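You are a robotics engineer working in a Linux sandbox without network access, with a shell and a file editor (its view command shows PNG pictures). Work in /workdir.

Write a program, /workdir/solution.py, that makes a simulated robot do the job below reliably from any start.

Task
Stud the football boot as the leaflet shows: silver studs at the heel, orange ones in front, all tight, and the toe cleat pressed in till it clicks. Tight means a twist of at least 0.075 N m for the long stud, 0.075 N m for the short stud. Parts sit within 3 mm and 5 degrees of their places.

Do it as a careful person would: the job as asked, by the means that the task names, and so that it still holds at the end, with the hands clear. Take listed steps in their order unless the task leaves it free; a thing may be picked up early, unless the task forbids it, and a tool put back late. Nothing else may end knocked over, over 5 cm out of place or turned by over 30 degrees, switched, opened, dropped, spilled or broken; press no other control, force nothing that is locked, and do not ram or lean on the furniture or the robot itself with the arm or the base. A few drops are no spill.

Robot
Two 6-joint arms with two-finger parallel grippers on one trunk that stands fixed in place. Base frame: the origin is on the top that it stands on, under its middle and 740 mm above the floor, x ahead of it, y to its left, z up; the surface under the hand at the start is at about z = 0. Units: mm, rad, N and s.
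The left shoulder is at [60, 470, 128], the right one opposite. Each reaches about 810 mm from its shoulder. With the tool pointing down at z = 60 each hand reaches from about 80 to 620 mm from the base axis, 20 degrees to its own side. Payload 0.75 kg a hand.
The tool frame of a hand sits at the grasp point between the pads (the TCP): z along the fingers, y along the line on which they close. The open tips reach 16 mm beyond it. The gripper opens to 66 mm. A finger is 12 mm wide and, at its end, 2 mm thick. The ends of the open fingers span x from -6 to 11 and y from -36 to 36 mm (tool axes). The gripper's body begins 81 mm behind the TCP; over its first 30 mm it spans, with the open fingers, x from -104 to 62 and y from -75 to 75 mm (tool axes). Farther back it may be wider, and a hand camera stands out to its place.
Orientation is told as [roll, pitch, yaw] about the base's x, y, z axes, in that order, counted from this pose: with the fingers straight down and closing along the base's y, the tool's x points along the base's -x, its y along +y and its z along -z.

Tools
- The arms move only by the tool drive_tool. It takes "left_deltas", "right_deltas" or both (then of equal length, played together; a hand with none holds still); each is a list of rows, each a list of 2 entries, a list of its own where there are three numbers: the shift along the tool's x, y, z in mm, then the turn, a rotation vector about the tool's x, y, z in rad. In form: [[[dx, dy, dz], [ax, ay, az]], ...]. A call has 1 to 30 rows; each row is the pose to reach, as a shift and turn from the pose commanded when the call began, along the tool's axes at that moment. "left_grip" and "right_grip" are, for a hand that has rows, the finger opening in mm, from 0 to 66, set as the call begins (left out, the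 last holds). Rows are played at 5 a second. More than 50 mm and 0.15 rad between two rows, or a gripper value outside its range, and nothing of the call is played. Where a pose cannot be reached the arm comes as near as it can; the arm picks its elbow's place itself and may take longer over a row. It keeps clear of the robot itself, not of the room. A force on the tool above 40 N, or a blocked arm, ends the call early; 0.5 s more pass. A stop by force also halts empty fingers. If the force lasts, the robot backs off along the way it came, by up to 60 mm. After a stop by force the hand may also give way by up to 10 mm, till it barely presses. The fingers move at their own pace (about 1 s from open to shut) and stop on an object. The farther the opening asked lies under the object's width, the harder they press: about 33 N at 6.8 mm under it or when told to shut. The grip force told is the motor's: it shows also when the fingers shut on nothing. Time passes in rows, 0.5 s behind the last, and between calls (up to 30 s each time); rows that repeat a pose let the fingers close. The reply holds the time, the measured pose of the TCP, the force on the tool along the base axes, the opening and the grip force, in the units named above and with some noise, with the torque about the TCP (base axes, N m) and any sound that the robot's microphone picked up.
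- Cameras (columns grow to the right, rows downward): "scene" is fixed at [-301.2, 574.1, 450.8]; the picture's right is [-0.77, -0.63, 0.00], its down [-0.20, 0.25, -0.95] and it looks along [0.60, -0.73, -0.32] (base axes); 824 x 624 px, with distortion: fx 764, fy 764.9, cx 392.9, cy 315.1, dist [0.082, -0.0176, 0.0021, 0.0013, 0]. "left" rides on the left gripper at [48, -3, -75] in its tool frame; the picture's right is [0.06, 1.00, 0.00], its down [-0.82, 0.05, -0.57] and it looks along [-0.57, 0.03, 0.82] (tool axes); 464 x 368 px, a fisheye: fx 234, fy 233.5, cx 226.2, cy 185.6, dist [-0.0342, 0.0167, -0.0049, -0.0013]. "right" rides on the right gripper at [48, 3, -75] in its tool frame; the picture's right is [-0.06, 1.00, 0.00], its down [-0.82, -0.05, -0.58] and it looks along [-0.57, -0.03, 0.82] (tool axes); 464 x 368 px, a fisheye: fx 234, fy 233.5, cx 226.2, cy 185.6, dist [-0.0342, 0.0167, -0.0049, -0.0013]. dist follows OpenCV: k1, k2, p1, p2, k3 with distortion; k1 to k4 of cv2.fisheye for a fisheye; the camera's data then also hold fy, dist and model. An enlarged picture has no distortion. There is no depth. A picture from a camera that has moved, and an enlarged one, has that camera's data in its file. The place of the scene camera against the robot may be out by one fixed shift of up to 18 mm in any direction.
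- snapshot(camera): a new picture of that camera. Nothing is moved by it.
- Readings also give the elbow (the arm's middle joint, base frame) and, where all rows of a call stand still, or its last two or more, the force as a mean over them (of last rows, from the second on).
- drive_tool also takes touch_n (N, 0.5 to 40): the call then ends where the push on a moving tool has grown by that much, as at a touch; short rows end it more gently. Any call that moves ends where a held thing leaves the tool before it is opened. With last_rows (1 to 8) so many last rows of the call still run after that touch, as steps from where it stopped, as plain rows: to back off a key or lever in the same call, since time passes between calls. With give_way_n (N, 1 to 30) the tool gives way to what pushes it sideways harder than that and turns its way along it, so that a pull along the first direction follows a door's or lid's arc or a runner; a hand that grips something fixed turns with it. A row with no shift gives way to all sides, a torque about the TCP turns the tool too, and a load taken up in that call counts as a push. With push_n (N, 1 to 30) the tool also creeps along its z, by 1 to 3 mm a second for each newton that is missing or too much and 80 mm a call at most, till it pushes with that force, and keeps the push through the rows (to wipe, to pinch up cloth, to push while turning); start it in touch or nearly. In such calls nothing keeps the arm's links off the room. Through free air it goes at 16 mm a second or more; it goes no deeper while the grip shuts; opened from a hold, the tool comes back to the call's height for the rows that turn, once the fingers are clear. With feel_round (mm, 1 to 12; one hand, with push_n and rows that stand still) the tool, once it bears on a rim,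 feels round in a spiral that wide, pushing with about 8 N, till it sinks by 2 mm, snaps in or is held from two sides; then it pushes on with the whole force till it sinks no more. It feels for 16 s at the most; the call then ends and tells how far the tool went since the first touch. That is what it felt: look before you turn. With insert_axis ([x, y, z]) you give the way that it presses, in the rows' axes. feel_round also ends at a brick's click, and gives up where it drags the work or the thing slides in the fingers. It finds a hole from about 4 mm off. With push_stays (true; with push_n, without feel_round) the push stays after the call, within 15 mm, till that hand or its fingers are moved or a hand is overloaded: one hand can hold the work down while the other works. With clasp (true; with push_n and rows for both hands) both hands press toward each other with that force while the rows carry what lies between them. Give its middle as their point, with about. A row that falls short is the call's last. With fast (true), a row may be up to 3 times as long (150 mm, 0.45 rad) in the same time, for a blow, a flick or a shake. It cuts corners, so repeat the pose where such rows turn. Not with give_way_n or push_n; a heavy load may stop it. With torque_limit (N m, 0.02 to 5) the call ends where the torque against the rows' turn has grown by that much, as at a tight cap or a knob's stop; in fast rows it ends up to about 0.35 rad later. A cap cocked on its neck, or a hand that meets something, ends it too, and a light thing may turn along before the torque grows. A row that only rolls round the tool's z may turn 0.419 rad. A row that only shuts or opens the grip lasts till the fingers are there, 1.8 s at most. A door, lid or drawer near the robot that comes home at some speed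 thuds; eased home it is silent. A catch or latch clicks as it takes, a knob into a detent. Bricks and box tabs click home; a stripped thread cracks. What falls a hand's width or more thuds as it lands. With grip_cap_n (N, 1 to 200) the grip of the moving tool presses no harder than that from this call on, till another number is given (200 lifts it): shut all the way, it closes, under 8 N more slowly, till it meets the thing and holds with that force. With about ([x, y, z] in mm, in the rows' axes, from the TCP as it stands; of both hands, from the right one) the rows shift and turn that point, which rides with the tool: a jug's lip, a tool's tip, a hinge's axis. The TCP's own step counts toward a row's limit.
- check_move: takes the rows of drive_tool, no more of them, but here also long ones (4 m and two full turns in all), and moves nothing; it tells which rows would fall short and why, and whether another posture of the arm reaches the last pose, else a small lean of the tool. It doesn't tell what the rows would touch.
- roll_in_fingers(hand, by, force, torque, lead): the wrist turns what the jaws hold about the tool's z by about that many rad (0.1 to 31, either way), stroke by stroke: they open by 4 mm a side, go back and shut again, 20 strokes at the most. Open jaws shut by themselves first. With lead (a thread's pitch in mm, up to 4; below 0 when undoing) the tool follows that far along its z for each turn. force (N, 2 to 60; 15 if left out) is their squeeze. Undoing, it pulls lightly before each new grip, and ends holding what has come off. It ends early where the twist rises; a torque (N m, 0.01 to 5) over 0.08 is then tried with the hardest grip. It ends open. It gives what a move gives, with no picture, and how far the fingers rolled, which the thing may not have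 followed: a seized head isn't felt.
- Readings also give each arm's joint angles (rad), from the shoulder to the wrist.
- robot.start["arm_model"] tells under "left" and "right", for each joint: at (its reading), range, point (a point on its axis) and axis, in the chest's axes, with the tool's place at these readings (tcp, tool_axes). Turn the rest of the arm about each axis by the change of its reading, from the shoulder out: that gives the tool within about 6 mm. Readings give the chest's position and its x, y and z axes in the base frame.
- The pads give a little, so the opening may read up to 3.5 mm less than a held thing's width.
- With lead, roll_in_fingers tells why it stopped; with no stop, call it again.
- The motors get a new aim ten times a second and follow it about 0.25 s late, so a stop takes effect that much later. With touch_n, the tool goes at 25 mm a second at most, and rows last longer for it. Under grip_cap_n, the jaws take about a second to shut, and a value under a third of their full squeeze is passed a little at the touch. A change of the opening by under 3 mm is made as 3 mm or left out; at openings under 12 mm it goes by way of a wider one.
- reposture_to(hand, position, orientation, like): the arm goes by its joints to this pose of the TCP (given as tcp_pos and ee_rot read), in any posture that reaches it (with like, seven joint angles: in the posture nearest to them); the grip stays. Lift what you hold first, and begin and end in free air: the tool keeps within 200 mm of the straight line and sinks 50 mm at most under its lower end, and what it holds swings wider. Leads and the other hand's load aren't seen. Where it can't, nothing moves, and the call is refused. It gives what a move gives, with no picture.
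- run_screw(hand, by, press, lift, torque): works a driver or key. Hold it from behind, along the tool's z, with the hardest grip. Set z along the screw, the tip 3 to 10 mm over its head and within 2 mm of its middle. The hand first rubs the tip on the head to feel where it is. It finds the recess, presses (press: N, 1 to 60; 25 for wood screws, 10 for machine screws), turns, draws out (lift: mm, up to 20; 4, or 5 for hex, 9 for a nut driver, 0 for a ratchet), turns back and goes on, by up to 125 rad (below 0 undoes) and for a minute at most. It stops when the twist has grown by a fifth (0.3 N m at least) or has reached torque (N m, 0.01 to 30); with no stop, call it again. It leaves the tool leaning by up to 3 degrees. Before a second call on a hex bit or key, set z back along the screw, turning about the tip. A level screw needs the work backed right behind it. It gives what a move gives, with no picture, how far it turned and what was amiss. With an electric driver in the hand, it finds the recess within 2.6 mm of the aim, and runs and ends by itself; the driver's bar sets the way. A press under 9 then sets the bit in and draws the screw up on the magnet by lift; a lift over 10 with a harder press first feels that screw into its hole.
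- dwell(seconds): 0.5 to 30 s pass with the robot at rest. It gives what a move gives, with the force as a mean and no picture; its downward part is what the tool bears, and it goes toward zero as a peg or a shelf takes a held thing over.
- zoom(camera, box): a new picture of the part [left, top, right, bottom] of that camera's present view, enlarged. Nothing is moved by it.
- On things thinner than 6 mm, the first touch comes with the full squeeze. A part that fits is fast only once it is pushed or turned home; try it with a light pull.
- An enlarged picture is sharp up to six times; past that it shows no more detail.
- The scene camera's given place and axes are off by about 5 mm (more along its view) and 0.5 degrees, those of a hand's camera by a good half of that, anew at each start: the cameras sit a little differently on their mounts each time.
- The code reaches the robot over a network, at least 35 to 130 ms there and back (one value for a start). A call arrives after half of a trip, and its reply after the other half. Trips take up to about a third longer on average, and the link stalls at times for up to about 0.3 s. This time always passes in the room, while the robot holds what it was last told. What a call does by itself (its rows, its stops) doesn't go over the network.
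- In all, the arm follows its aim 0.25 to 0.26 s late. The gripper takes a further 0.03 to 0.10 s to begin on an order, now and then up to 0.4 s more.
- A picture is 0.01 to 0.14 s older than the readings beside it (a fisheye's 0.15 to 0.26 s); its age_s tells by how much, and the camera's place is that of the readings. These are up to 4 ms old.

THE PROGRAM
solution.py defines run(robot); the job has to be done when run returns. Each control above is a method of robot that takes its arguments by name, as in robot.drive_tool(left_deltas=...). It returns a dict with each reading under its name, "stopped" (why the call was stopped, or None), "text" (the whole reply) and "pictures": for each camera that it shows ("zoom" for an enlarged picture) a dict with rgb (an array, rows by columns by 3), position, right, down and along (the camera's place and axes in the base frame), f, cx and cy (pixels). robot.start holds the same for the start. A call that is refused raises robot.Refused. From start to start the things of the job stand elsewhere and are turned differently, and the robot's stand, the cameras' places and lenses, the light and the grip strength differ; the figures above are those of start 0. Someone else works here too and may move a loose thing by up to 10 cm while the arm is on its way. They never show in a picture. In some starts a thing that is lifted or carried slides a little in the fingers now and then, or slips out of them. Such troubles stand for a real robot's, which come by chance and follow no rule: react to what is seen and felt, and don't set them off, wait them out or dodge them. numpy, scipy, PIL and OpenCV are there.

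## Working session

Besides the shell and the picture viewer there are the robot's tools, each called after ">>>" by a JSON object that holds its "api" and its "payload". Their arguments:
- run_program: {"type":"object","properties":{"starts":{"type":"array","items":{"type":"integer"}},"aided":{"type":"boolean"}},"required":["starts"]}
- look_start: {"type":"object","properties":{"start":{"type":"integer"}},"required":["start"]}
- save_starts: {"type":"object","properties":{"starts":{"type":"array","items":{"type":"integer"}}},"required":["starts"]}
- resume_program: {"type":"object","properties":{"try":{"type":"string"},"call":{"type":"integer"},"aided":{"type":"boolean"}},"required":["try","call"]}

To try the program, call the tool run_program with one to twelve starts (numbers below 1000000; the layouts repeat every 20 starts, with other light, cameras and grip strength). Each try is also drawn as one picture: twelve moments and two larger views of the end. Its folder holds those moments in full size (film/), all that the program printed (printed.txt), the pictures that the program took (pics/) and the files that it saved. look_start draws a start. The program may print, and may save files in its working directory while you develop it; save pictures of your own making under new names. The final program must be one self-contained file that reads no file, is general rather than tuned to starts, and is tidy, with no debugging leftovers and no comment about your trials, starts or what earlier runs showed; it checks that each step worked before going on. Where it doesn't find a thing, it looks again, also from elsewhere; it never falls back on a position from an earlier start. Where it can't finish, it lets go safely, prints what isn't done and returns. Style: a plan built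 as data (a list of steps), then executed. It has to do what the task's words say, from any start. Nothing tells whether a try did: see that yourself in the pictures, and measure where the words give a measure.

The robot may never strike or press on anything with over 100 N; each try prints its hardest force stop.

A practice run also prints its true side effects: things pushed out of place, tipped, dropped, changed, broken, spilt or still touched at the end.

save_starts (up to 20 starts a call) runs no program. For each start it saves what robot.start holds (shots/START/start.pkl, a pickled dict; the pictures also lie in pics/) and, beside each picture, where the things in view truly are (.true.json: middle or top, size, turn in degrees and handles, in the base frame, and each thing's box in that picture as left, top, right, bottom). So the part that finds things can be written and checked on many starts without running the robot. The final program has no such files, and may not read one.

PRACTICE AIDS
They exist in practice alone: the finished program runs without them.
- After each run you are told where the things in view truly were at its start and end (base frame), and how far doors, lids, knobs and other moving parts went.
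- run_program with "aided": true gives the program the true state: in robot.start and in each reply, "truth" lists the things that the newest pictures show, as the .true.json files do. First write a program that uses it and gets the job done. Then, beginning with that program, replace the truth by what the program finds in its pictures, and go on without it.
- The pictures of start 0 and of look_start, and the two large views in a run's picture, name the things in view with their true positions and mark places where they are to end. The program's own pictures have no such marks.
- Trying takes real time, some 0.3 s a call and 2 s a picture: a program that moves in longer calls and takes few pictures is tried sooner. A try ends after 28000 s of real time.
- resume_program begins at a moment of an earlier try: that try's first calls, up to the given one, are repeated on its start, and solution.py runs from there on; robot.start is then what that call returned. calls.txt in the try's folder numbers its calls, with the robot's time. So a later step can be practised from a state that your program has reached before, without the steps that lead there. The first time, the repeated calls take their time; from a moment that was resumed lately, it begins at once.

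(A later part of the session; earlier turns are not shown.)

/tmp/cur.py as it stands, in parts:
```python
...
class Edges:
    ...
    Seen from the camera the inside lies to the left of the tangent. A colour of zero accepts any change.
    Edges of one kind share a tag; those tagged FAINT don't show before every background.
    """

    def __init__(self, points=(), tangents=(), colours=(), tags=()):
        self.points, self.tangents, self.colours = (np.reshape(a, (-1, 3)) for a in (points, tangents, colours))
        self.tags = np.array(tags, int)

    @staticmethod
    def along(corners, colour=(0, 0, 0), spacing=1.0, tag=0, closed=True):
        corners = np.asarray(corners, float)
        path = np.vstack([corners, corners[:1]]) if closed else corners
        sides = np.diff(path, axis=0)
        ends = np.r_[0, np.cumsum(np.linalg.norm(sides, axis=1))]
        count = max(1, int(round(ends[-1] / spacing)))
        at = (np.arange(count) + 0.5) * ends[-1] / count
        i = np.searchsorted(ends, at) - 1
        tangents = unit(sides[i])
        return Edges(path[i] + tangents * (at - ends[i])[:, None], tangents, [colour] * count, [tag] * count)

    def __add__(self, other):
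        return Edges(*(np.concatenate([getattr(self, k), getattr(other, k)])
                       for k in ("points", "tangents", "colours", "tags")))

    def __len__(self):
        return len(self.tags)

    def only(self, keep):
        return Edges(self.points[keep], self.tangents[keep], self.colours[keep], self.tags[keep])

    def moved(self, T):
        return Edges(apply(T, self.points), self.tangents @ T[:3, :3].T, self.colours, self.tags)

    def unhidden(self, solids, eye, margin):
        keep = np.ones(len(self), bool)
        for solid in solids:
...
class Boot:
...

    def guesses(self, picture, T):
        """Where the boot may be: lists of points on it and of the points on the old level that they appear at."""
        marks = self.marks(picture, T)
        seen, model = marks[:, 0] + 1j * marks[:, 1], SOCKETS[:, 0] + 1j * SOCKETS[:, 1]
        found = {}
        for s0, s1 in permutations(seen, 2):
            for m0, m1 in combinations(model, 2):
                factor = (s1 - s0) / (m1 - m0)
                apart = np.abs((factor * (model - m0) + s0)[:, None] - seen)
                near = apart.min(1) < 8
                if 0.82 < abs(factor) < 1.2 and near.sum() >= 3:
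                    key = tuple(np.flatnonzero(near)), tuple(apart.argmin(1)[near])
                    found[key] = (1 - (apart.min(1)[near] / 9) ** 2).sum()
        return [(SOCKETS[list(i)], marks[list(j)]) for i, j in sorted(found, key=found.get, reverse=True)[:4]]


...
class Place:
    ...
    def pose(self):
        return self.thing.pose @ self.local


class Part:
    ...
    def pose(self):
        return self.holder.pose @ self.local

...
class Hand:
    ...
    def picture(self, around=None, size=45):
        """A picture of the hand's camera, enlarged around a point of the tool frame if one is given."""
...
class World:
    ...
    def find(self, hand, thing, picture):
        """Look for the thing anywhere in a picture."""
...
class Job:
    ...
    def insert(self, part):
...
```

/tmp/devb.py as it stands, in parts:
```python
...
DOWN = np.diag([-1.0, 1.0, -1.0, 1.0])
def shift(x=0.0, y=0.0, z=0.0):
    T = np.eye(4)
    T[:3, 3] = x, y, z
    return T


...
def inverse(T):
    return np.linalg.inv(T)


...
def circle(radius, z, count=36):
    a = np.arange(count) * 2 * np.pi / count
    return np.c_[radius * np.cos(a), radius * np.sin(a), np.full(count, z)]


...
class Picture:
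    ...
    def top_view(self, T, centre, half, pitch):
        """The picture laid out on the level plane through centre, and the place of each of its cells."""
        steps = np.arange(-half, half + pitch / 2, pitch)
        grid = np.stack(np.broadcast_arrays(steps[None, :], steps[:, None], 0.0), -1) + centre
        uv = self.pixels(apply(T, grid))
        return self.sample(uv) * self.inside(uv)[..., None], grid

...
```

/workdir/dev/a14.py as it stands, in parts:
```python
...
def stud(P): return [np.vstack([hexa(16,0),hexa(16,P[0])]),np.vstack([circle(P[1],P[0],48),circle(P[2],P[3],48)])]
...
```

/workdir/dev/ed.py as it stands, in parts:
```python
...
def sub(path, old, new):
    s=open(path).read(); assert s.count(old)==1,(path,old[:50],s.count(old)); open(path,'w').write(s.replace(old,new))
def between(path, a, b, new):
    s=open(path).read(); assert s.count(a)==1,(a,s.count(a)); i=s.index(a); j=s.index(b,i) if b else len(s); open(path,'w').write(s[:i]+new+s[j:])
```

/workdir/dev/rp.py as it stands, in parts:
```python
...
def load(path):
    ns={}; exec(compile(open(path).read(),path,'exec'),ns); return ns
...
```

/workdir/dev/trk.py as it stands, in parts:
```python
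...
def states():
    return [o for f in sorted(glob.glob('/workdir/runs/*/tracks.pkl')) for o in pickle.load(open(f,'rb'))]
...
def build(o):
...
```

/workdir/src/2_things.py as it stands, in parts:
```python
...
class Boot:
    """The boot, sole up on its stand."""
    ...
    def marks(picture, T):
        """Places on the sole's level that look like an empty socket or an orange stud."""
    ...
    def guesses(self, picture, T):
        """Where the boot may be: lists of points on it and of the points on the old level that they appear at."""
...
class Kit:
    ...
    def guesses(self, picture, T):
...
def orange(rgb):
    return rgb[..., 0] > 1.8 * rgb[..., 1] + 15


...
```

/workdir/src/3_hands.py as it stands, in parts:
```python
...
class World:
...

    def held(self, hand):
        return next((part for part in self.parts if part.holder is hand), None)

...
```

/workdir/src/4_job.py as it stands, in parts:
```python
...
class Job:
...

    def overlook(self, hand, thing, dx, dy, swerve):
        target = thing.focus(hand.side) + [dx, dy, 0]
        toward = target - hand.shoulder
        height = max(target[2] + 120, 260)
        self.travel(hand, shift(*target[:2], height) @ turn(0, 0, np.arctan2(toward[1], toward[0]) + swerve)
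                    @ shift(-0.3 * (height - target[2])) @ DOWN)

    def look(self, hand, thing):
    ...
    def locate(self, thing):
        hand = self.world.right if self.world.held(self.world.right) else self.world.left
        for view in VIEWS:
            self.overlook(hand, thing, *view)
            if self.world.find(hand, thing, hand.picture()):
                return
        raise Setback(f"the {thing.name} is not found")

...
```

```bash
cd /workdir && cat dev/mk.sh dev/h2.py dev/rp.py && cat runs/028_start5222/printed.txt | cut -c1-200 | head -40; cat runs/028_start5222/pics/749_left.json
```

```text
#!/bin/bash
cd /workdir && cat src/*.py dev/h2.py $@ > solution.py && python -c "import solution"


# ================= dev harness
import pickle, traceback, time as _time
np.set_printoptions(precision=2, suppress=True, linewidth=220)
class Rec:
    def __init__(s, robot):
        s.robot = robot; s.start = robot.start; s.Refused = robot.Refused; s.log = [("start", {}, robot.start)]; s.extra = []
    def __getattr__(s, name):
        f = getattr(s.robot, name)
        def g(**kw):
            try: r = f(**kw)
            except s.Refused as e:
                s.log.append((name, kw, {"refused": str(e)})); P("REFUSED", name, e); raise
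            s.log.append((name, kw, r))
            w = words(r)
            if name == "drive_tool" and (r.get("stopped") or w): P("   drive:", w.replace("; the commanded pose is now the measured one", "")[:200])
            return r
        return g
    def save(s):
        def slim(r):
            r = dict(r)
            if "pictures" in r: r["pictures"] = {k: {**v, "rgb": cv2.imencode(".png", np.asarray(v["rgb"]))[1] if False else None} for k, v in r["pictures"].items()}
            return r
        pickle.dump(([s.log[0]] + [(n, k, slim(r)) for n, k, r in s.log[1:]], s.extra), open("log.pkl", "wb"))
def words(r):
    keep = [l for l in r.get("text", "").split("\n") if l.strip() and not l.startswith(("left_", "right_", "chest", "time_s", "left joints", "right joints", "truth", "stops so far"))]
    return " | ".join(keep)
REC = None; LOG = []
def P(*a):
    t = next((r["time_s"] for _, _, r in REC.log[::-1] if "time_s" in r), 0) if REC else 0
    line = "%4d %6.1f " % (len(REC.log) - 1 if REC else 0, t) + " ".join(("%.2f" % x) if isinstance(x, float) else str(x) for x in a)
    LOG.append(line)
def truth(name):
    for _, _, r in REC.log[::-1]:
        if r.get("truth"): return [t for t in r["truth"] if name in t["name"]]
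    return []
def wrapm(cls, name, after=None, before=None):
    f = getattr(cls, name)
    def g(s, *a, **k):
        if before: before(s, *a, **k)
        r = f(s, *a, **k)
        if after: after(s, r, *a, **k)
        return r
    setattr(cls, name, g)
_fit = Picture.match
def _match(s, model, T, spread, bloom=0.7):
    r = _fit(s, model, T, spread, bloom); s.last = (T, r); return r
Picture.match = _match
def _xyz(T): return np.r_[T[:3, 3], np.degrees(heading(T)), np.degrees(np.arccos(min(1, abs(T[2, 2]))))]
wrapm(World, "track", lambda s, r, hand, thing, pic, *a, **k: P("   track", hand.side[0], thing.name, r, "share", float(pic.last[1].share()), "n", len(pic.last[1].met), "step", pic.last[1].step[:3], "pose", _xyz(thing.pose)))
wrapm(World, "find", lambda s, r, hand, thing, pic, *a, **k: P("   find", hand.side[0], thing.name, r, "pose", _xyz(thing.pose)))
def _meas(s, r, hand, part, pic, *a, **k):
    tr = [t for t in truth("") if ("stud" in t["name"] or "cleat" in t["name"]) and t["size"][0] < 50 and np.linalg.norm(np.array(t["centre"]) - part.pose[:3, 3]) < 25]
    P("   measure", part.name, "share", float(r[1]), "step", pic.last[1].step * [1, 1, 1, 57.3, 57.3, 57.3], "local", _xyz(r[0]), "in tool", (inverse(hand.pose) @ part.holder.pose @ r[0])[:3, 3], [(t["centre"], t["yaw"], t["tilt"]) for t in tr])
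wrapm(World, "measure", _meas)
def _st(h): return ("q7", float(h.q[5]), "F", h.reply[h.side + "_wrist_force"], "T", h.reply[h.side + "_wrist_torque"], "gap", h.gap, h.reply[h.side + "_gripper_force"])
wrapm(Hand, "settle", lambda s, r, goal, *a, **k: P("   settle", s.side[0], s.miss(goal)))
wrapm(Hand, "grip", lambda s, r, *a, **k: P("   grip", a, *_st(s)))
wrapm(Hand, "roll", lambda s, r, *a, **k: P("   roll", np.array(a), *_st(s), "tip", apply(s.pose, TIP)))
wrapm(Hand, "calibrate", lambda s, r: P("   calibrate", s.side, r, s.mount[:3, 3]))
wrapm(Job, "route", lambda s, r, part, *a, **k: P("   route", part.name, r and (r[0].side, _xyz(r[1]), r[2])))
for _n in ("insert", "screw", "take", "lodge", "press", "inspect", "locate", "align", "recover", "seek"):
    if hasattr(Job, _n): wrapm(Job, _n, before=lambda s, *a, _n=_n, **k: P(_n.upper(), *[getattr(x, "name", getattr(x, "side", "")) for x in a]))
wrapm(Job, "off_seat", lambda s, r, *a: P("   off_seat", np.array(r)))
wrapm(Job, "push", lambda s, r, h, *a, **k: P("   push", r, *_st(h)))
wrapm(Hand, "trim", lambda s, r, goal, **k: P("   trim", s.side[0], s.miss(goal), "sag", s.sag * 1e3, "fr", s.friction))
wrapm(Hand, "renew_aim", lambda s, r: P("   renew", s.side[0], step_of(inverse(s.aim) @ s.arm.forward(s.q)) * [1,1,1,1e3,1e3,1e3]) if REC.log[-1][0] == "reposture_to" else None)
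_si = Setback.__init__
def _sinit(s, *a): _si(s, *a); P("!! SETBACK", *a)
Setback.__init__ = _sinit
_main = globals().get("run")
def run(robot):
    global REC
    REC = Rec(robot); t0 = _time.time()
    try: globals().get("main", _main)(REC)
    except Exception: P(traceback.format_exc()); print(traceback.format_exc()[-600:])
    P("END real", _time.time() - t0)
    open("log.txt", "w").write("\n".join(LOG) + "\n")
    print(LOG[-1])
    REC.save()
import pickle, sys, glob, numpy as np, cv2
sys.path.insert(0,'/workdir/dev')
from replay import overlay, sheet
class Done(BaseException): pass
class Fake:
    class Refused(Exception): pass
    def __init__(s, run):
        s.run=run; s.log,_=pickle.load(open(f'/workdir/runs/{run}/log.pkl','rb')); s.start=s.log[0][2]; s.i=0
        fs=sorted((f for f in glob.glob(f'/workdir/runs/{run}/pics/*.png')),key=lambda f:int(f.split('/')[-1].split('_')[0]))
        idx=[i for i,(n,k,r) in enumerate(s.log) if i and r.get('pictures')]
        s.files=dict(zip(idx,fs[len(fs)-len(idx):]))
    def reply(s,i):
        r=dict(s.log[i][2])
        if 'refused' in r: raise s.Refused(r['refused'])
        if r.get('pictures') and i:
            r['pictures']={k:{**v,'rgb':cv2.imread(s.files[i])[...,::-1]} for k,v in r['pictures'].items()}
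        return r
    def __getattr__(s, name):
        def g(**kw):
            s.i+=1
            if s.i>=len(s.log): raise Done('end')
            n,k,r=s.log[s.i]
            if n!=name: raise Done(f'diverged at {s.i}: {n} vs {name}')
            return s.reply(s.i)
        return g
def load(path):
    ns={}; exec(compile(open(path).read(),path,'exec'),ns); return ns
def replay(run, path=None, show=(), hook=None, scale=1.0, cols=4):
    """replays a run with its own (or another) program; draws the fits of the calls in show"""
    ns=load(path or f'/workdir/runs/{run}/solution.py'); F=Fake(run); ims={}
    P=ns['Picture']; i0=P.__init__; m0=P.match; f0=P.fit
    def init(self,d):
        i0(self,d); self.i=F.i
        if F.i in show: ims[F.i]=overlay(ns,self,None,None,scale,str(F.i))
    def fit(self,model,T,*a,**k):
        r=f0(self,model,T,*a,**k)
        if self.i in show: ims[self.i]=overlay(ns,self,T,r,scale,'%d %.2f'%(self.i,r.share()))
        return r
    def match(self,model,T,*a,**k):
        r=m0(self,model,T,*a,**k)
        if self.i in show: ims[self.i]=overlay(ns,self,T,r,scale,'%d %.2f'%(self.i,r.share()))
        return r
    P.__init__=init; P.match=match; P.fit=fit
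    ns['REC']=ns['Rec'](F)
    if hook: hook(ns,F)
    if show:
        g0=ns['Rec'].__getattr__
        def ga(s,name):
            if F.i>=max(show): raise Done('shown')
            return g0(s,name)
        ns['Rec'].__getattr__=ga
    try: ns.get('main',ns['_main'])(ns['REC'])
    except Done as e: print(e)
    finally:
        if ims: sheet([ims[k] for k in sorted(ims)],cols)
    return ns
if __name__=='__main__':
    run=sys.argv[1]; show=[int(x) for x in sys.argv[2].split(',')]
    ns=replay(run, sys.argv[3] if len(sys.argv)>3 and sys.argv[3]!='-' else None, show, scale=float(sys.argv[4]) if len(sys.argv)>4 else 1.0)
inspect silver stud: the boot is not where it was
locate boot: the boot is not found
locate boot: the boot is not found
locate boot: the boot is not found
locate boot: the boot is not found
locate boot: the boot is not found
locate boot: the boot is not found
locate boot: the boot is not found
locate boot: the boot is not found
locate boot: the boot is not found
locate boot: the boot is not found
Not done: one silver stud is fastened but not checked.
Not done: one orange stud is fastened but not checked.
Not done: one orange stud is fastened but not checked.
Not done: one orange stud is fastened but not checked.
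Not done: one orange stud is fastened but not checked.
Not done: one toe cleat is fastened but not checked.
{"position": [222.2, 143.9, 357.1], "right": [0.8699, 0.4909, 0.0473], "down": [0.3855, -0.7369, 0.5554], "along": [0.3075, -0.4649, -0.8302], "f": 234.0, "cx": 226.2, "cy": 185.6, "fy": 233.5, "dist": [-0.0342, 0.0167, -0.0049, -0.0013], "model": "fisheye", "age_s": 0.226}
```

```bash
cd /workdir && cat > dev/m1.py <<'E'
import sys,glob,json,numpy as np,cv2
ns={}; exec(''.join(open(f).read() for f in sorted(glob.glob('/workdir/src/*.py'))),ns); globals().update(ns)
out=[]
for k in (749,751,753,755):
    f=f'/workdir/runs/028_start5222/pics/{k}_left'
    d=json.load(open(f+'.json')); d['rgb']=cv2.imread(f+'.png')[...,::-1]
    p=Picture(d); T=inverse(p.read_pose)@shift(260,0,163)
    view,grid=p.top_view(T,np.zeros(3),200,1.0)
    m=Boot.marks(p,T)
    v=np.ascontiguousarray(view[...,::-1].astype(np.uint8)); o=v.copy(); o[orange(view)]=(255,0,255)
    for x,y,_ in m: cv2.circle(v,(int(x+200),int(y+200)),9,(0,255,0),1)
    out.append(np.vstack([v,o]))
    print(k,len(m),len(Boot().guesses(p,T)))
cv2.imwrite('/workdir/pics/m.png',np.hstack(out))
E
python dev/m1.py
```

```text
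749 0 0
751 0 0
753 0 0
755 0 0
```

View /workdir/pics/m.png

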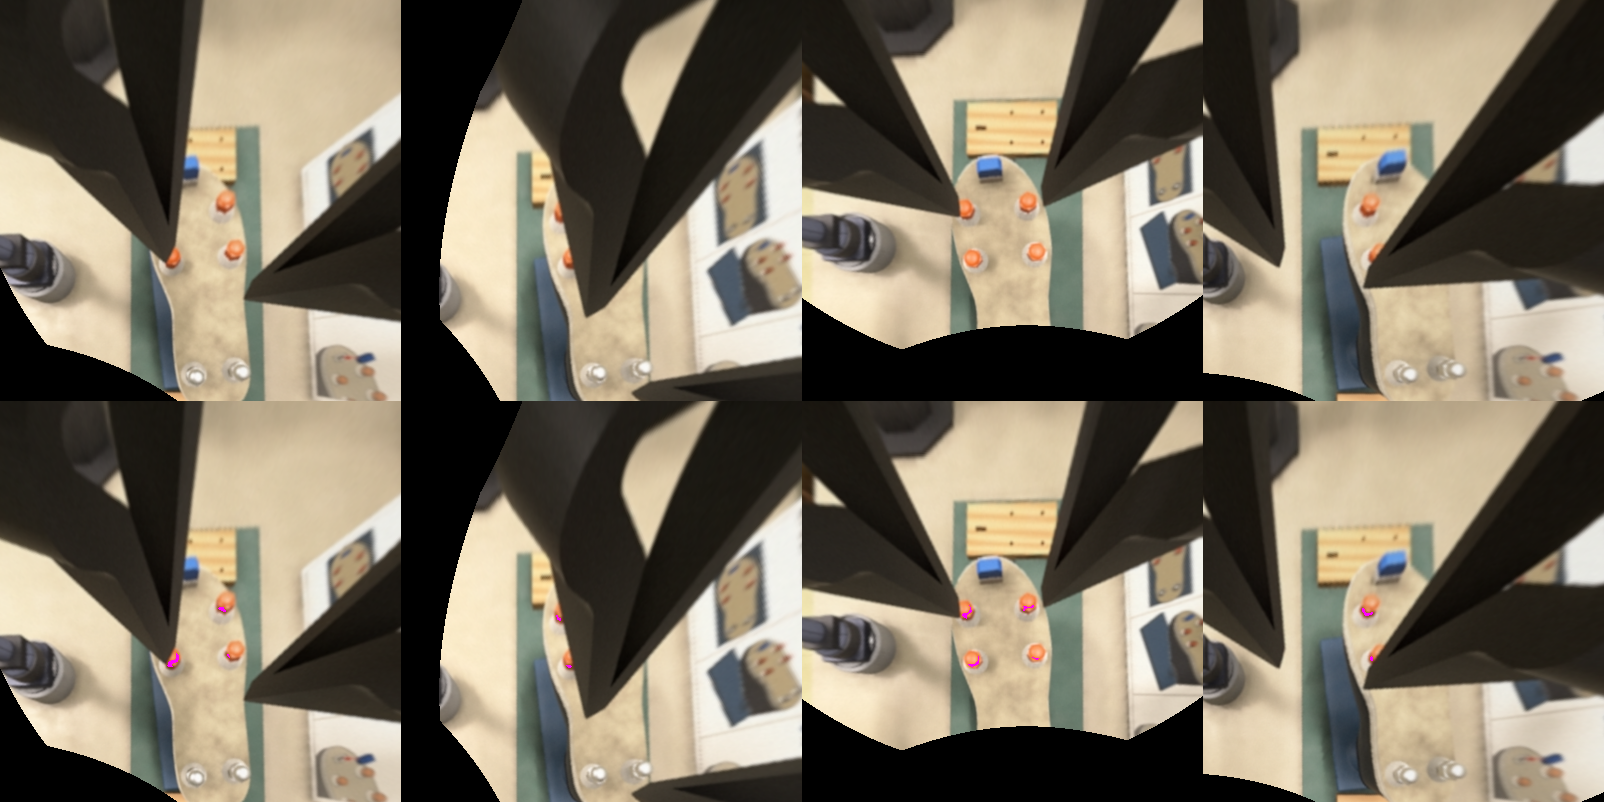

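```bash
cd /workdir && cat dev/trk.py dev/dump.py dev/ed.py; ls runs | tail -60 | tr '\n' ' '; grep -n "orange(" src/*.py
```

```text
import sys, glob, pickle, numpy as np
sys.path.insert(0,'/workdir/dev')
from rp import Fake, load
ns=load('/tmp/cur.py')
def states():
    return [o for f in sorted(glob.glob('/workdir/runs/*/tracks.pkl')) for o in pickle.load(open(f,'rb'))]
_F={}
def build(o):
    if o['run'] not in _F: _F.clear(); _F[o['run']]=Fake(o['run'])
    F=_F[o['run']]; w=ns['World'](F); h=getattr(w,o['side'])
    h.q=h.last_seen=o['q']; h.bias=o['bias'].copy(); h.gap=o['gap']; h.mount=o['mount']
    w.boot.pose=o['boot']; w.kit.pose=o['kit']; w.boot.state=w.kit.state=ns['KNOWN']; w.spread=o['spread'].copy()
    named={x.name:x for x in w.hands+w.things}
    for p,(hn,l,s) in zip(w.parts,o['parts']): p.holder,p.local,p.state=named[hn],l,s
    pic=ns['Picture'](F.reply(o['i'])['pictures'][o['side']])
    return w,h,named[o['thing']],pic
def one(w,h,th,pic):
    T,S,_=w.predict(h,th); fit=pic.match(w.visible(h,th),T,S,th.bloom)
    if not len(fit.edges): return None
    P=T@ns['pose_of'](fit.step); found,normal,strength=pic.trace(fit.edges,P,2)
    miss=((pic.project(fit.edges,P)[0]-found)*normal).sum(1)
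    return dict(tags=fit.edges.tags,met=fit.met,strength=strength,miss=miss,step=fit.step,share=fit.share(),maha=fit.step@np.linalg.solve(S,fit.step))
if __name__=='__main__':
    k=int(sys.argv[1]); rng=np.random.default_rng(k); out=[]
    S=[o for o in states() if o['thing']=='boot']; S=[o for j,o in enumerate(S) if o['share']<0.8 or j%12==0]
    for o in S[k::2]:
        w,h,th,pic=build(o); rec=dict(run=o['run'],i=o['i'],old=o['share'],held=w.held(h) is not None,true=one(w,h,th,pic),moved=[])
        for loosen in (0,0,1):
            w,h,th,pic=build(o); a=rng.uniform(0,6.28); d=rng.uniform(25,100)
            th.pose=ns['shift'](d*np.cos(a),d*np.sin(a))@th.pose
            if loosen: w.loosen(th,6,0.04)
            rec['moved'].append((d,loosen,one(w,h,th,pic)))
        out.append(rec)
    pickle.dump(out,open(f'/tmp/trk{k}.pkl','wb')); print(len(out))
import sys, pickle, numpy as np, io, contextlib
sys.path.insert(0,'/workdir/dev')
from rp import replay
def dump(run):
    out=[]
    def hook(ns,F):
        W=ns['World']; t0=W.track
        def track(s,hand,thing,pic,*a,**k):
            s.age(hand)
            if not out or out[-1]['i']!=pic.i:
                out.append(dict(run=run,i=pic.i,side=hand.side,thing=thing.name,q=hand.q.copy(),bias=hand.bias.copy(),gap=hand.gap,mount=hand.mount.copy(),
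                  boot=s.boot.pose.copy(),kit=s.kit.pose.copy(),spread=s.spread.copy(),parts=[(p.holder.name,p.local.copy(),p.state) for p in s.parts]))
            age=s.age; s.age=lambda h:None
            r=t0(s,hand,thing,pic,*a,**k); del s.age
            out[-1].update(ok=r,share=pic.last[1].share()); return r
        W.track=track
    with contextlib.redirect_stdout(io.StringIO()) as f: replay(run,hook=hook)
    pickle.dump(out,open(f'/workdir/runs/{run}/tracks.pkl','wb'))
    sh=np.array([o['share'] for o in out if o['thing']=='boot'])
    print(run,len(out),'min boot shares',np.sort(sh)[:5].round(2),f.getvalue()[-40:].replace('\n',' '),flush=True)
for r in sys.argv[1:]: dump(r)
T='/workdir/src/2_things.py'; H='/workdir/src/3_hands.py'; J='/workdir/src/4_job.py'; C='/workdir/src/1_core.py'
def sub(path, old, new):
    s=open(path).read(); assert s.count(old)==1,(path,old[:50],s.count(old)); open(path,'w').write(s.replace(old,new))
def between(path, a, b, new):
    s=open(path).read(); assert s.count(a)==1,(a,s.count(a)); i=s.index(a); j=s.index(b,i) if b else len(s); open(path,'w').write(s[:i]+new+s[j:])
023_start108 023_start109 023_start110 023_start112 023_start113 023_start114 023_start115 023_start116 023_start119 023_start125 024_start201 024_start202 024_start204 024_start206 024_start207 024_start208 024_start209 024_start210 024_start214 024_start215 024_start216 024_start219 025_start300 025_start301 025_start302 025_start303 025_start305 025_start309 025_start311 025_start312 025_start313 025_start314 025_start317 025_start318 026_start311 026_start318 027_start404 027_start406 027_start407 027_start408 027_start410 027_start411 027_start413 027_start415 027_start416 027_start417 027_start418 027_start419 028_start5020 028_start5121 028_start5222 028_start5323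 028_start5425 028_start5529 028_start5631 028_start5732 028_start5834 028_start5937 028_start6038 028_start6139 src/2_things.py:110:        studs = cv2.GaussianBlur(orange(view).astype(np.float32), (0, 0), 6)
src/2_things.py:174:def orange(rgb):
```

```bash
cd /workdir && cp -r src src_028 && cat src/*.py > /tmp/old.py && PYTHONPATH=dev python - <<'E'
from ed import *
between(T,'''    @staticmethod
    def marks(picture, T):''','''    def guesses(self, picture, T):
        """Where the boot''','''    @staticmethod
    def marks(picture, T):
        """Places on the sole's level that look like an empty socket or an orange stud."""
        view, grid = picture.top_view(T, np.zeros(3), 330, 1.0)
        dy, dx = np.mgrid[-17:18, -17:18]
        radius, angle = np.hypot(dx, dy), np.arctan2(dy, dx)

        def mean(image, mask):
            return cv2.filter2D(image, -1, (mask / mask.sum()).astype(np.float32))

        def dent(image, core, inner, outer):
            """How far a disc stays below the ring around it, where that is lowest."""
            arcs = [(radius > inner) & (radius < outer) & (np.cos(angle - a) > 0.87) for a in np.arange(8) * np.pi / 4]
            return np.min([mean(image, arc) for arc in arcs], 0) - mean(image, radius < core)
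        red, green, blue = np.log(view + 15).transpose(2, 0, 1)
        score = np.maximum(0.5 * dent(blue, 3.5, 5.6, 7.8), 2 * dent(green - red, 6.5, 14, 17.5))
        peaks = (score == cv2.dilate(score, np.ones((15, 15)))) & (score > 0.33)
        return grid[peaks][np.argsort(-score[peaks])[:12]]

''')
sub(T,'''def orange(rgb):
    return rgb[..., 0] > 1.8 * rgb[..., 1] + 15


''','')
E
python dev/m1.py 2>&1 | tail -3; cat > dev/f1.py <<'E'
"""find() of the boot from recorded high views, with the boot's believed pose thrown off"""
import sys,pickle,numpy as np
sys.path.insert(0,'/workdir/dev')
import trk
from rp import load
ns=trk.ns=load(sys.argv[1]); rng=np.random.default_rng(0); res={}; bad=[]
S=[o for o in trk.states() if o['thing']=='boot' and o['ok']]
for j,o in enumerate(S):
    if j%7: continue
    n=sum(p[0]=='boot' for p in o['parts'])
    w,h,th,pic=trk.build(o)
    a=rng.uniform(0,6.28); d=rng.uniform(0,100); y=rng.uniform(-.3,.3)
    if ns['apply'](h.pose,ns['TIP'])[2]<205: continue
    old=np.linalg.inv(h.pose)@th.pose
    th.pose=ns['shift'](d*np.cos(a),d*np.sin(a))@th.pose@ns['turn'](0,0,y)
    ok=w.find(h,th,pic); e=np.abs(ns['apply'](np.linalg.inv(old)@np.linalg.inv(h.pose)@th.pose,ns['SOCKETS'])-ns['SOCKETS']).max()
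    r=res.setdefault(n,[0,0,0]); r[0]+=1; r[1]+=ok and e<12; r[2]+=ok and e>=12
    if ok and e>=12: bad.append((o['run'],o['i'],round(e)))
print(sys.argv[1],dict(sorted(res.items())),bad)
E
cat src/*.py > /tmp/cur.py; (time python dev/f1.py /tmp/old.py) 2>&1 | grep -v '^$\|user\|sys' & python dev/f1.py /tmp/cur.py; wait
```

```text
    v=np.ascontiguousarray(view[...,::-1].astype(np.uint8)); o=v.copy(); o[orange(view)]=(255,0,255)
                                                                           ^^^^^^
NameError: name 'orange' is not defined. Did you mean: 'range'?
/tmp/old.py {0: [10, np.int64(5), np.int64(3)], 1: [3, np.int64(2), np.int64(0)], 2: [7, 0, 0], 3: [8, np.int64(8), np.int64(0)], 4: [6, np.int64(3), np.int64(0)], 5: [6, np.int64(2), np.int64(0)], 6: [6, np.int64(5), np.int64(0)], 7: [23, np.int64(8), np.int64(0)]} [('024_start208', 20, 14), ('025_start305', 16, 30), ('025_start311', 20, 23)]
real	0m27.291s
/tmp/cur.py {0: [10, np.int64(5), np.int64(3)], 1: [3, np.int64(2), np.int64(0)], 2: [7, 0, 0], 3: [8, np.int64(8), np.int64(0)], 4: [6, np.int64(3), np.int64(0)], 5: [6, np.int64(5), np.int64(0)], 6: [6, np.int64(5), np.int64(0)], 7: [23, np.int64(18), np.int64(0)]} [('024_start208', 20, 14), ('025_start305', 16, 30), ('025_start311', 20, 23)]
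```

```bash
cd /workdir && PYTHONPATH=dev python - <<'E'
from ed import *
sub(J,'''(hand, thing, dx, dy, swerve):'''.replace('(hand','(self, hand'),'''(self, hand, thing, dx, dy, swerve):''')
sub(J,'''                    @ shift(-0.3 * (height - target[2])) @ DOWN)
''','''                    @ shift(-0.3 * (height - target[2])) @ DOWN, grip=None if self.world.held(hand) else 66)
''')
sub(J,'''        hand = self.world.right if self.world.held(self.world.right) else self.world.left
''','''        hand = self.world.hands[(bool(self.world.held(self.world.right)) + len(self.setbacks)) % 2]
''')
E
dev/mk.sh && cat dev/inj1.py && python - <<'E'
import pickle,numpy as np
s=pickle.load(open('/workdir/runs/027_start404/log.pkl','rb'))[0][0][2]
print(np.array(s['arm_model']['left']['range']).round(2).tolist(), s['arm_model']['left']['at'])
E
```

```text
_mp = make_plan
def make_plan(world):
    keep = world.parts[:3]
    return [s for s in _mp(world) if s.verb in ("calibrate", "locate", "align", "seek") or (s.verb == "insert" and s.subject in keep) or (s.verb == "screw" and s.subject is keep[2])]
INJ = dict(blind=[], align=1, lose=1, screw=1)
_look = Job.look
def look(s, hand, thing):
    part = s.world.held(hand); low = apply(hand.pose, TIP)[2] < 182
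    fail = False
    if hand.state == CALIBRATED and s.kit.state == KNOWN and INJ["align"]: INJ["align"] -= 1; fail = True
    if part is s.world.parts[0] and low:
        near = any(np.trace(R.T @ hand.pose[:3, :3]) > 2.93 for R in INJ["blind"])
        if not near and len(INJ["blind"]) < 2: INJ["blind"].append(hand.pose[:3, :3]); near = True
        fail = near and part.stopover is None
    if part is s.world.parts[1] and low and part.stopover is None and len(s.setbacks) < 3 and s.off_seat(part, part.seat)[0] < 10: fail = True
    if s.world.parts[2].state == STANDING and INJ["screw"]: INJ["screw"] -= 1; fail = True
    if fail:
        P("INJECT blind", _xyz(hand.pose), "q7", float(hand.q[5])); thing.state = UNKNOWN; raise Setback("blind")
    _look(s, hand, thing)
Job.look = look
_ex = Job.examine
def examine(s, hand, part, spread):
    if part is s.world.parts[2] and INJ["lose"]:
        INJ["lose"] -= 1; P("INJECT lose"); return False
    return _ex(s, hand, part, spread)
Job.examine = examine
[[-3.05, 3.05], [-1.82, 1.22], [0.0, 0.0], [0.03, 3.11], [-3.05, 3.05], [-1.83, 2.2], [-3.05, 3.05]] [1.06605, 0.51243, 0.0, 0.57037, 0.00209, 2.07188, 1.06465]
```

>>> {"api": "run_program", "payload": {"starts": [5834,5222]}}

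```text
start 5834: the program ran to its end; ended at 1364 s after 756 calls; force stops 0; side effects: none; picture: runs/029_start5834/film.png
truly, at the start (base frame, mm): mounted football boot middle [258.0, 37.0, 85.0], turned -5.0 degrees; long stud middle [305.0, 190.0, 25.0], turned -90.0 degrees; long stud middle [245.0, 190.0, 25.0], turned -90.0 degrees; short stud middle [320.0, -230.0, 23.0], turned -90.0 degrees; short stud middle [265.0, -230.0, 23.0], turned -90.0 degrees; short stud middle [320.0, -285.0, 23.0], turned -90.0 degrees; short stud middle [265.0, -285.0, 23.0], turned -90.0 degrees; toe cleat middle [210.0, -257.0, 24.0], turned -90.0 degrees; stud kit board middle [275.0, -25.0, 10.0], turned -90.0 degrees; stud leaflet middle [570.0, -25.0, 133.0], turned -90.0 degrees
truly, at the end (base frame, mm): mounted football boot middle [258.0, 36.0, 84.0], turned -4.0 degrees; long stud middle [163.0, 64.0, 166.0], turned -4.0 degrees; long stud middle [160.0, 22.0, 166.0], turned -94.0 degrees; short stud middle [277.0, 4.0, 165.0], turned -154.0 degrees; short stud middle [326.0, -3.0, 166.0], turned 116.0 degrees; short stud middle [282.0, 65.0, 165.0], turned -109.0 degrees; short stud middle [331.0, 59.0, 166.0], turned -109.0 degrees; toe cleat middle [368.0, 22.0, 164.0], turned 176.0 degrees
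 756 1364.1 END real 1913.19

start 5222: the program ran to its end; ended at 1226 s after 722 calls; force stops 0; side effects: none; picture: runs/029_start5222/film.png
truly, at the start (base frame, mm): mounted football boot middle [259.0, 72.0, 85.0], turned -95.0 degrees; long stud middle [300.0, 243.0, 25.0], turned -89.0 degrees; long stud middle [240.0, 241.0, 25.0], turned -89.0 degrees; short stud middle [323.0, -177.0, 23.0], turned -89.0 degrees; short stud middle [268.0, -178.0, 23.0], turned -89.0 degrees; short stud middle [324.0, -232.0, 23.0], turned -89.0 degrees; short stud middle [269.0, -233.0, 23.0], turned -89.0 degrees; toe cleat middle [214.0, -207.0, 24.0], turned -89.0 degrees; stud kit board middle [274.0, 27.0, 10.0], turned -89.0 degrees; stud leaflet middle [570.0, 25.0, 133.0], turned -90.0 degrees
truly, at the end (base frame, mm): mounted football boot middle [260.0, 70.0, 85.0], turned -95.0 degrees; long stud middle [248.0, 168.0, 168.0], turned 54.0 degrees; long stud middle [289.0, 164.0, 168.0], turned 100.0 degrees; short stud middle [220.0, 2.0, 166.0], turned 145.0 degrees; short stud middle [281.0, -3.0, 166.0], turned 10.0 degrees; short stud middle [227.0, 51.0, 166.0], turned -171.0 degrees; short stud middle [289.0, 46.0, 166.0], turned -80.0 degrees; toe cleat middle [244.0, -40.0, 164.0], turned -95.0 degrees
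 722 1226.2 END real 1811.17
```

```bash
cd /workdir && grep -h "SETBACK\|drive:" runs/029_start5834/log.txt | grep -v torque | cut -c1-200; echo; grep -h "SETBACK\|drive:" runs/029_start5222/log.txt | grep -v torque| cut -c1-200; cat dev/slide.py; python dev/slide.py 029_start5834 029_start5222; sed -n 345,356p runs/028_start5834/calls.txt; cat runs/028_start5834/printed.txt
```

```text
 705 1275.4    drive: heard: snap
 706 1277.2    drive: heard: pop
 707 1278.5    drive: heard: snap

 671 1140.3    drive: heard: snap
import glob,re,sys,numpy as np
np.set_printoptions(precision=1,suppress=True,linewidth=200)
rows=[]
for d in sorted(sum((glob.glob(f'/workdir/runs/{p}_*') for p in sys.argv[1:]),[])):
    cur=None; last=None
    for l in open(d+'/log.txt'):
        w=l.split()
        if len(w)<3: continue
        m=re.search(r'measure (\w+ \w+) share (\S+).* in tool \[(.*?)\]',l)
        if w[2]=='grip' and re.search(r'grip \([\d.]+, 4\)',l): cur=dict(run=d[-12:],call=int(w[0]),t=float(w[1]),p=[],f=float(w[-1]),name=name,pre=last); rows.append(cur)
        elif m:
            name=m[1]; last=np.array(m[3].split(),float)
            if cur is not None and float(m[2])>=0.6: cur['p'].append((float(w[1])-cur['t'],last))
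        elif w[2] in('off_seat','SCREW','PRESS'): cur=None
per={}
for r in rows:
    if len(r['p'])>=2: r['d1']=r['p'][0][1]-r['pre']; r['d2']=r['p'][1][1]-r['p'][0][1]; per.setdefault(r['run'],[]).append(r)
for k,v in per.items(): print(k,' '.join('%s(%.0f|%+.1f,%+.1f)'%(r['name'][0],r['f'],r['d2'][0],r['d2'][2]) if np.hypot(r['d2'][0],r['d2'][2])>0.7 else '.' for r in v))
A=[r for v in per.values() for r in v]; print(len(A))
for n in ('silver','orange','toe'):
    B=[r for r in A if r['name'].startswith(n)]; print(n,len(B),'z at lodge',np.percentile([r['p'][1][1][2] for r in B],[0,10,50,90,98,100]),'x',np.percentile([r['p'][1][1][0] for r in B],[0,10,50,90,100]),'grip',np.percentile([r['f'] for r in B],[0,50,100]))
0
345 631.5 s zoom
346 633.7 s drive_tool
347 635.4 s drive_tool
348 637.4 s drive_tool
349 637.5 s zoom
350 639.5 s drive_tool
351 642.8 s drive_tool
352 643.0 s zoom
353 649.8 s drive_tool
354 653.9 s drive_tool
355 654.8 s reposture_to
356 657.7 s drive_tool
insert orange stud: stopped in row 16 (right hand): the held thing left the tool; the commanded pose is now the measured one
insert orange stud: the orange stud is not between the fingers
insert orange stud: the orange stud has not gone into its place
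press toe cleat: the toe cleat does not click
Not done: one orange stud is not found.Traceback (most recent call last):
  File "/workdir/dev/slide.py", line 21, in <module>
    B=[r for r in A if r['name'].startswith(n)]; print(n,len(B),'z at lodge',np.percentile([r['p'][1][1][2] for r in B],[0,10,50,90,98,100]),'x',np.percentile([r['p'][1][1][0] for r in B],[0,10,50,90,100]),'grip',np.percentile([r['f'] for r in B],[0,50,100]))
                                                                             ~~~~~~~~~~~~~^^^^^^^^^^^^^^^^^^^^^^^^^^^^^^^^^^^^^^^^^^^^^^^^^^
    return _quantile_unchecked(
        a, q, axis, out, overwrite_input, method, keepdims, weights)
    return _ureduce(a,
                    func=_quantile_ureduce_func,
    ...<5 lines>...
                    overwrite_input=overwrite_input,
                    method=method)
    r = func(a, **kwargs)
    result = _quantile(arr,
                       quantiles=q,
    ...<2 lines>...
                       out=out,
                       weights=wgt)
    slices_having_nans = np.isnan(arr[-1, ...])
                                  ~~~^^^^^^^^^
IndexError: index -1 is out of bounds for axis 0 with size 0
```

```bash
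cd /workdir && awk '$1>=696 && $1<=712' runs/029_start5834/log.txt | cut -c1-230; grep -l "heard: pop" runs/02[3-9]*/log.txt; python dev/slide.py 029; python - <<'E'
import pickle,numpy as np
L=pickle.load(open('/workdir/runs/029_start5834/log.pkl','rb'))[0]
for i in range(703,709):
    n,k,r=L[i]; s='right' if 'right_deltas' in k else 'left'
    print(i,n,{a:b for a,b in k.items() if 'deltas' not in a},r[s+'_tcp_pos'],r[s+'_ee_rot'],r[s+'_wrist_force'],r[s+'_finger_gap'])
E
grep -A3 "toe cleat" runs/029_start5834/log.txt | grep measure | tail -1 | cut -c1-200
```

```text
 696 1263.4    measure toe cleat share 0.98 step [ 0.19 -0.08 -0.15 -0.25 -0.63 -0.05] local [  1.25  -0.07  18.39 179.86  14.67] in tool [ 1.25 -0.07 18.39] []
 697 1263.4    track r boot True share 0.98 n 323 step [ 0.26 -0.53  0.08] pose [261.18  37.25 163.13  -4.12   0.65]
 699 1267.2    trim r [ 0.28  0.25 -0.77] sag [ 0.8  28.27 13.04 -0.97 -2.45  0.33] fr [1.45 1.09 0.54 0.64 0.7  0.95]
 700 1268.9    trim r [-0.13 -0.05  0.43] sag [ 0.86 27.68 13.64 -0.99 -2.82  0.93] fr [1.45 1.09 0.58 0.64 0.74 1.06]
 700 1268.9    settle r [-0.13 -0.05  0.43]
 701 1268.9    track r boot True share 0.98 n 311 step [ 0.05 -0.36 -0.12] pose [261.23  37.2  163.12  -4.12   0.65]
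 701 1268.9    off_seat [0.08 8.63]
 702 1271.4    trim r [ 0.61 -0.35 -0.03] sag [ 0.86 27.68 13.64 -0.99 -2.82  0.93] fr [1.45 1.09 0.58 0.64 0.74 1.06]
 703 1271.4    track r boot True share 0.97 n 324 step [ 0.33 -0.33 -0.08] pose [261.3   37.17 163.13  -4.11   0.65]
 704 1271.4    measure toe cleat share 0.99 step [-0.   -0.01  0.   -0.08 -0.05 -0.02] local [  1.25  -0.08  18.39 179.89  14.72] in tool [ 1.25 -0.08 18.39] []
 704 1271.4    off_seat [0.32 1.29]
 704 1271.4 PRESS toe cleat
 705 1275.4    drive: heard: snap
 706 1277.2    drive: heard: pop
 706 1277.2    push True q7 2.60 F [-6.4, -9.8, 5.9] T [0.25, -0.06, -0.02] gap 10.90 33.30
 707 1278.5    drive: heard: snap
 707 1278.5    grip (23.7,) q7 2.61 F [-3.2, -6.0, 3.0] T [0.14, 0.02, 0.01] gap 23.60 0.10
 709 1281.8    renew r [-0.72  0.33  3.02  2.   -8.   -0.18]
 710 1284.4 INSPECT silver stud
runs/029_start5834/log.txt
29_start5222 s(22|-1.1,+2.6) s(21|-0.3,+1.7) . o(22|+0.6,+3.8) . . .
29_start5834 . . . . . . .
14
silver 4 z at lodge [17.6 17.7 19.  21.4 21.9 22. ] x [-1.1 -0.8  1.1  2.8  3.1] grip [20.8 25.8 30.2]
orange 8 z at lodge [17.4 17.4 18.2 19.8 21.4 21.7] x [0.4 0.8 1.8 3.6 3.6] grip [21.  25.4 30.4]
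toe 2 z at lodge [17.3 17.4 17.8 18.3 18.4 18.4] x [1.2 1.3 1.6 1.9 2. ] grip [24.2 28.6 33. ]
 754 1356.7    measure toe cleat share 0.96 step [-0.1  -0.38 -0.41  0.79 -0.2  -0.52] local [111.48  -6.7   -3.31  89.48   0.81] in tool [-5.98 -1.5  38.42] []Traceback (most recent call last):
  File "<stdin>", line 5, in <module>
KeyError: 'left_tcp_pos'
```

```bash
cd /workdir && python - <<'E'
import pickle,numpy as np,glob
for run in ['029_start5834','029_start5222','027_start404','027_start411','027_start416']:
    L=pickle.load(open(f'/workdir/runs/{run}/log.pkl','rb'))[0]
    j=next(i for i,(n,k,r) in enumerate(L) if 'push_n' in k); print(run)
    for i in range(j-3,j+4):
        n,k,r=L[i]
        if n!='drive_tool': continue
        s='right' if 'right_deltas' in k else 'left'
        print(' ',i,k.get('push_n'),r[s+'_tcp_pos'],r[s+'_ee_rot'],r[s+'_wrist_force'],r[s+'_finger_gap'],r.get('heard'))
E
awk '$1>=750' runs/029_start5834/log.txt | cut -c1-200
```

```text
029_start5834
  702 None [369.9, 11.5, 176.3] [0.012, 0.225, -1.649] [4.9, 6.4, 2.8] 10.9 None
  705 26 [369.1, 10.8, 174.1] [0.049, 0.297, -1.639] [-0.5, -2.4, 31.9] 10.9 snap
  706 2 [369.3, 11.2, 174.3] [0.037, 0.278, -1.643] [-6.4, -9.8, 5.9] 10.9 pop
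  707 None [371.2, 10.4, 166.9] [0.03, 0.265, -1.648] [-3.2, -6.0, 3.0] 23.6 snap
  708 None [369.7, 7.2, 218.8] [0.023, 0.245, -1.651] [-3.5, -5.6, -4.6] 24.0 None
029_start5222
  668 None [249.2, -47.4, 182.5] [-0.007, 0.044, -0.067] [-1.3, -1.5, -1.9] 11.0 None
  671 26 [248.7, -48.5, 178.4] [0.051, 0.019, -0.068] [1.4, -0.3, 30.8] 11.0 snap
  672 2 [248.8, -48.1, 178.5] [0.026, 0.03, -0.066] [-1.3, -4.4, 5.7] 11.0 None
  673 None [248.8, -47.5, 173.1] [0.014, 0.035, -0.068] [-0.9, -1.0, 0.6] 23.9 None
  674 None [249.1, -47.3, 227.4] [0.003, 0.037, -0.061] [0.6, 1.1, -1.7] 23.9 None
027_start404
  703 None [249.5, -109.2, 177.6] [-0.058, -0.005, 0.211] [-0.2, 1.0, -1.7] 11.0 None
  706 26 [249.3, -109.3, 176.0] [-0.012, -0.04, 0.213] [0.2, 2.9, 30.8] 11.0 snap
  707 2 [249.4, -109.1, 176.0] [-0.027, -0.028, 0.213] [-1.7, -0.1, 6.9] 11.0 None
  708 None [249.8, -109.2, 172.7] [-0.035, -0.021, 0.209] [-0.6, 2.3, 2.7] 23.9 None
  709 None [250.4, -110.6, 231.7] [-0.04, -0.021, 0.195] [1.7, 3.9, 2.6] 23.9 None
027_start411
  710 None [108.4, -86.4, 177.6] [-0.033, -0.016, 1.677] [0.1, 3.3, 0.3] 10.8 None
  713 26 [108.3, -85.7, 175.3] [-0.042, -0.063, 1.679] [-1.7, -4.1, 29.4] 10.8 snap
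  714 2 [108.4, -85.5, 175.3] [-0.038, -0.047, 1.679] [-0.4, -1.9, 5.5] 10.8 None
  715 None [108.6, -86.4, 173.5] [-0.037, -0.042, 1.679] [-0.6, 1.0, 3.9] 24.1 None
  716 None [107.5, -88.2, 231.5] [-0.039, -0.042, 1.676] [-1.2, 1.6, 1.8] 24.1 None
027_start416
  705 None [303.5, 87.8, 183.7] [-0.059, 0.042, -0.759] [-4.7, 5.9, -3.9] 11.0 None
  708 26 [304.0, 87.8, 180.3] [-0.072, -0.021, -0.757] [0.4, 1.6, 30.8] 11.0 snap
  709 2 [304.2, 87.6, 180.5] [-0.067, 0.003, -0.761] [-1.9, 4.5, 7.6] 11.0 None
  710 None [304.0, 87.2, 174.8] [-0.063, 0.016, -0.763] [-1.5, 1.6, 0.3] 24.0 None
  711 None [302.5, 86.8, 232.9] [-0.061, 0.025, -0.775] [-2.7, 4.1, -3.9] 24.0 None
 751 1354.3    track l boot True share 0.88 n 506 step [ 0.64 -0.67 -0.43] pose [261.76  36.67 162.61  -4.12   0.7 ]
 753 1356.7    track l boot True share 0.89 n 542 step [ 0.22 -0.54 -0.06] pose [262.05  36.49 162.55  -4.15   0.71]
 754 1356.7    measure toe cleat share 0.96 step [-0.1  -0.38 -0.41  0.79 -0.2  -0.52] local [111.48  -6.7   -3.31  89.48   0.81] in tool [-5.98 -1.5  38.42] []
 754 1356.7    off_seat [ 0.39 -0.41]
 756 1364.1 END real 1913.19
```

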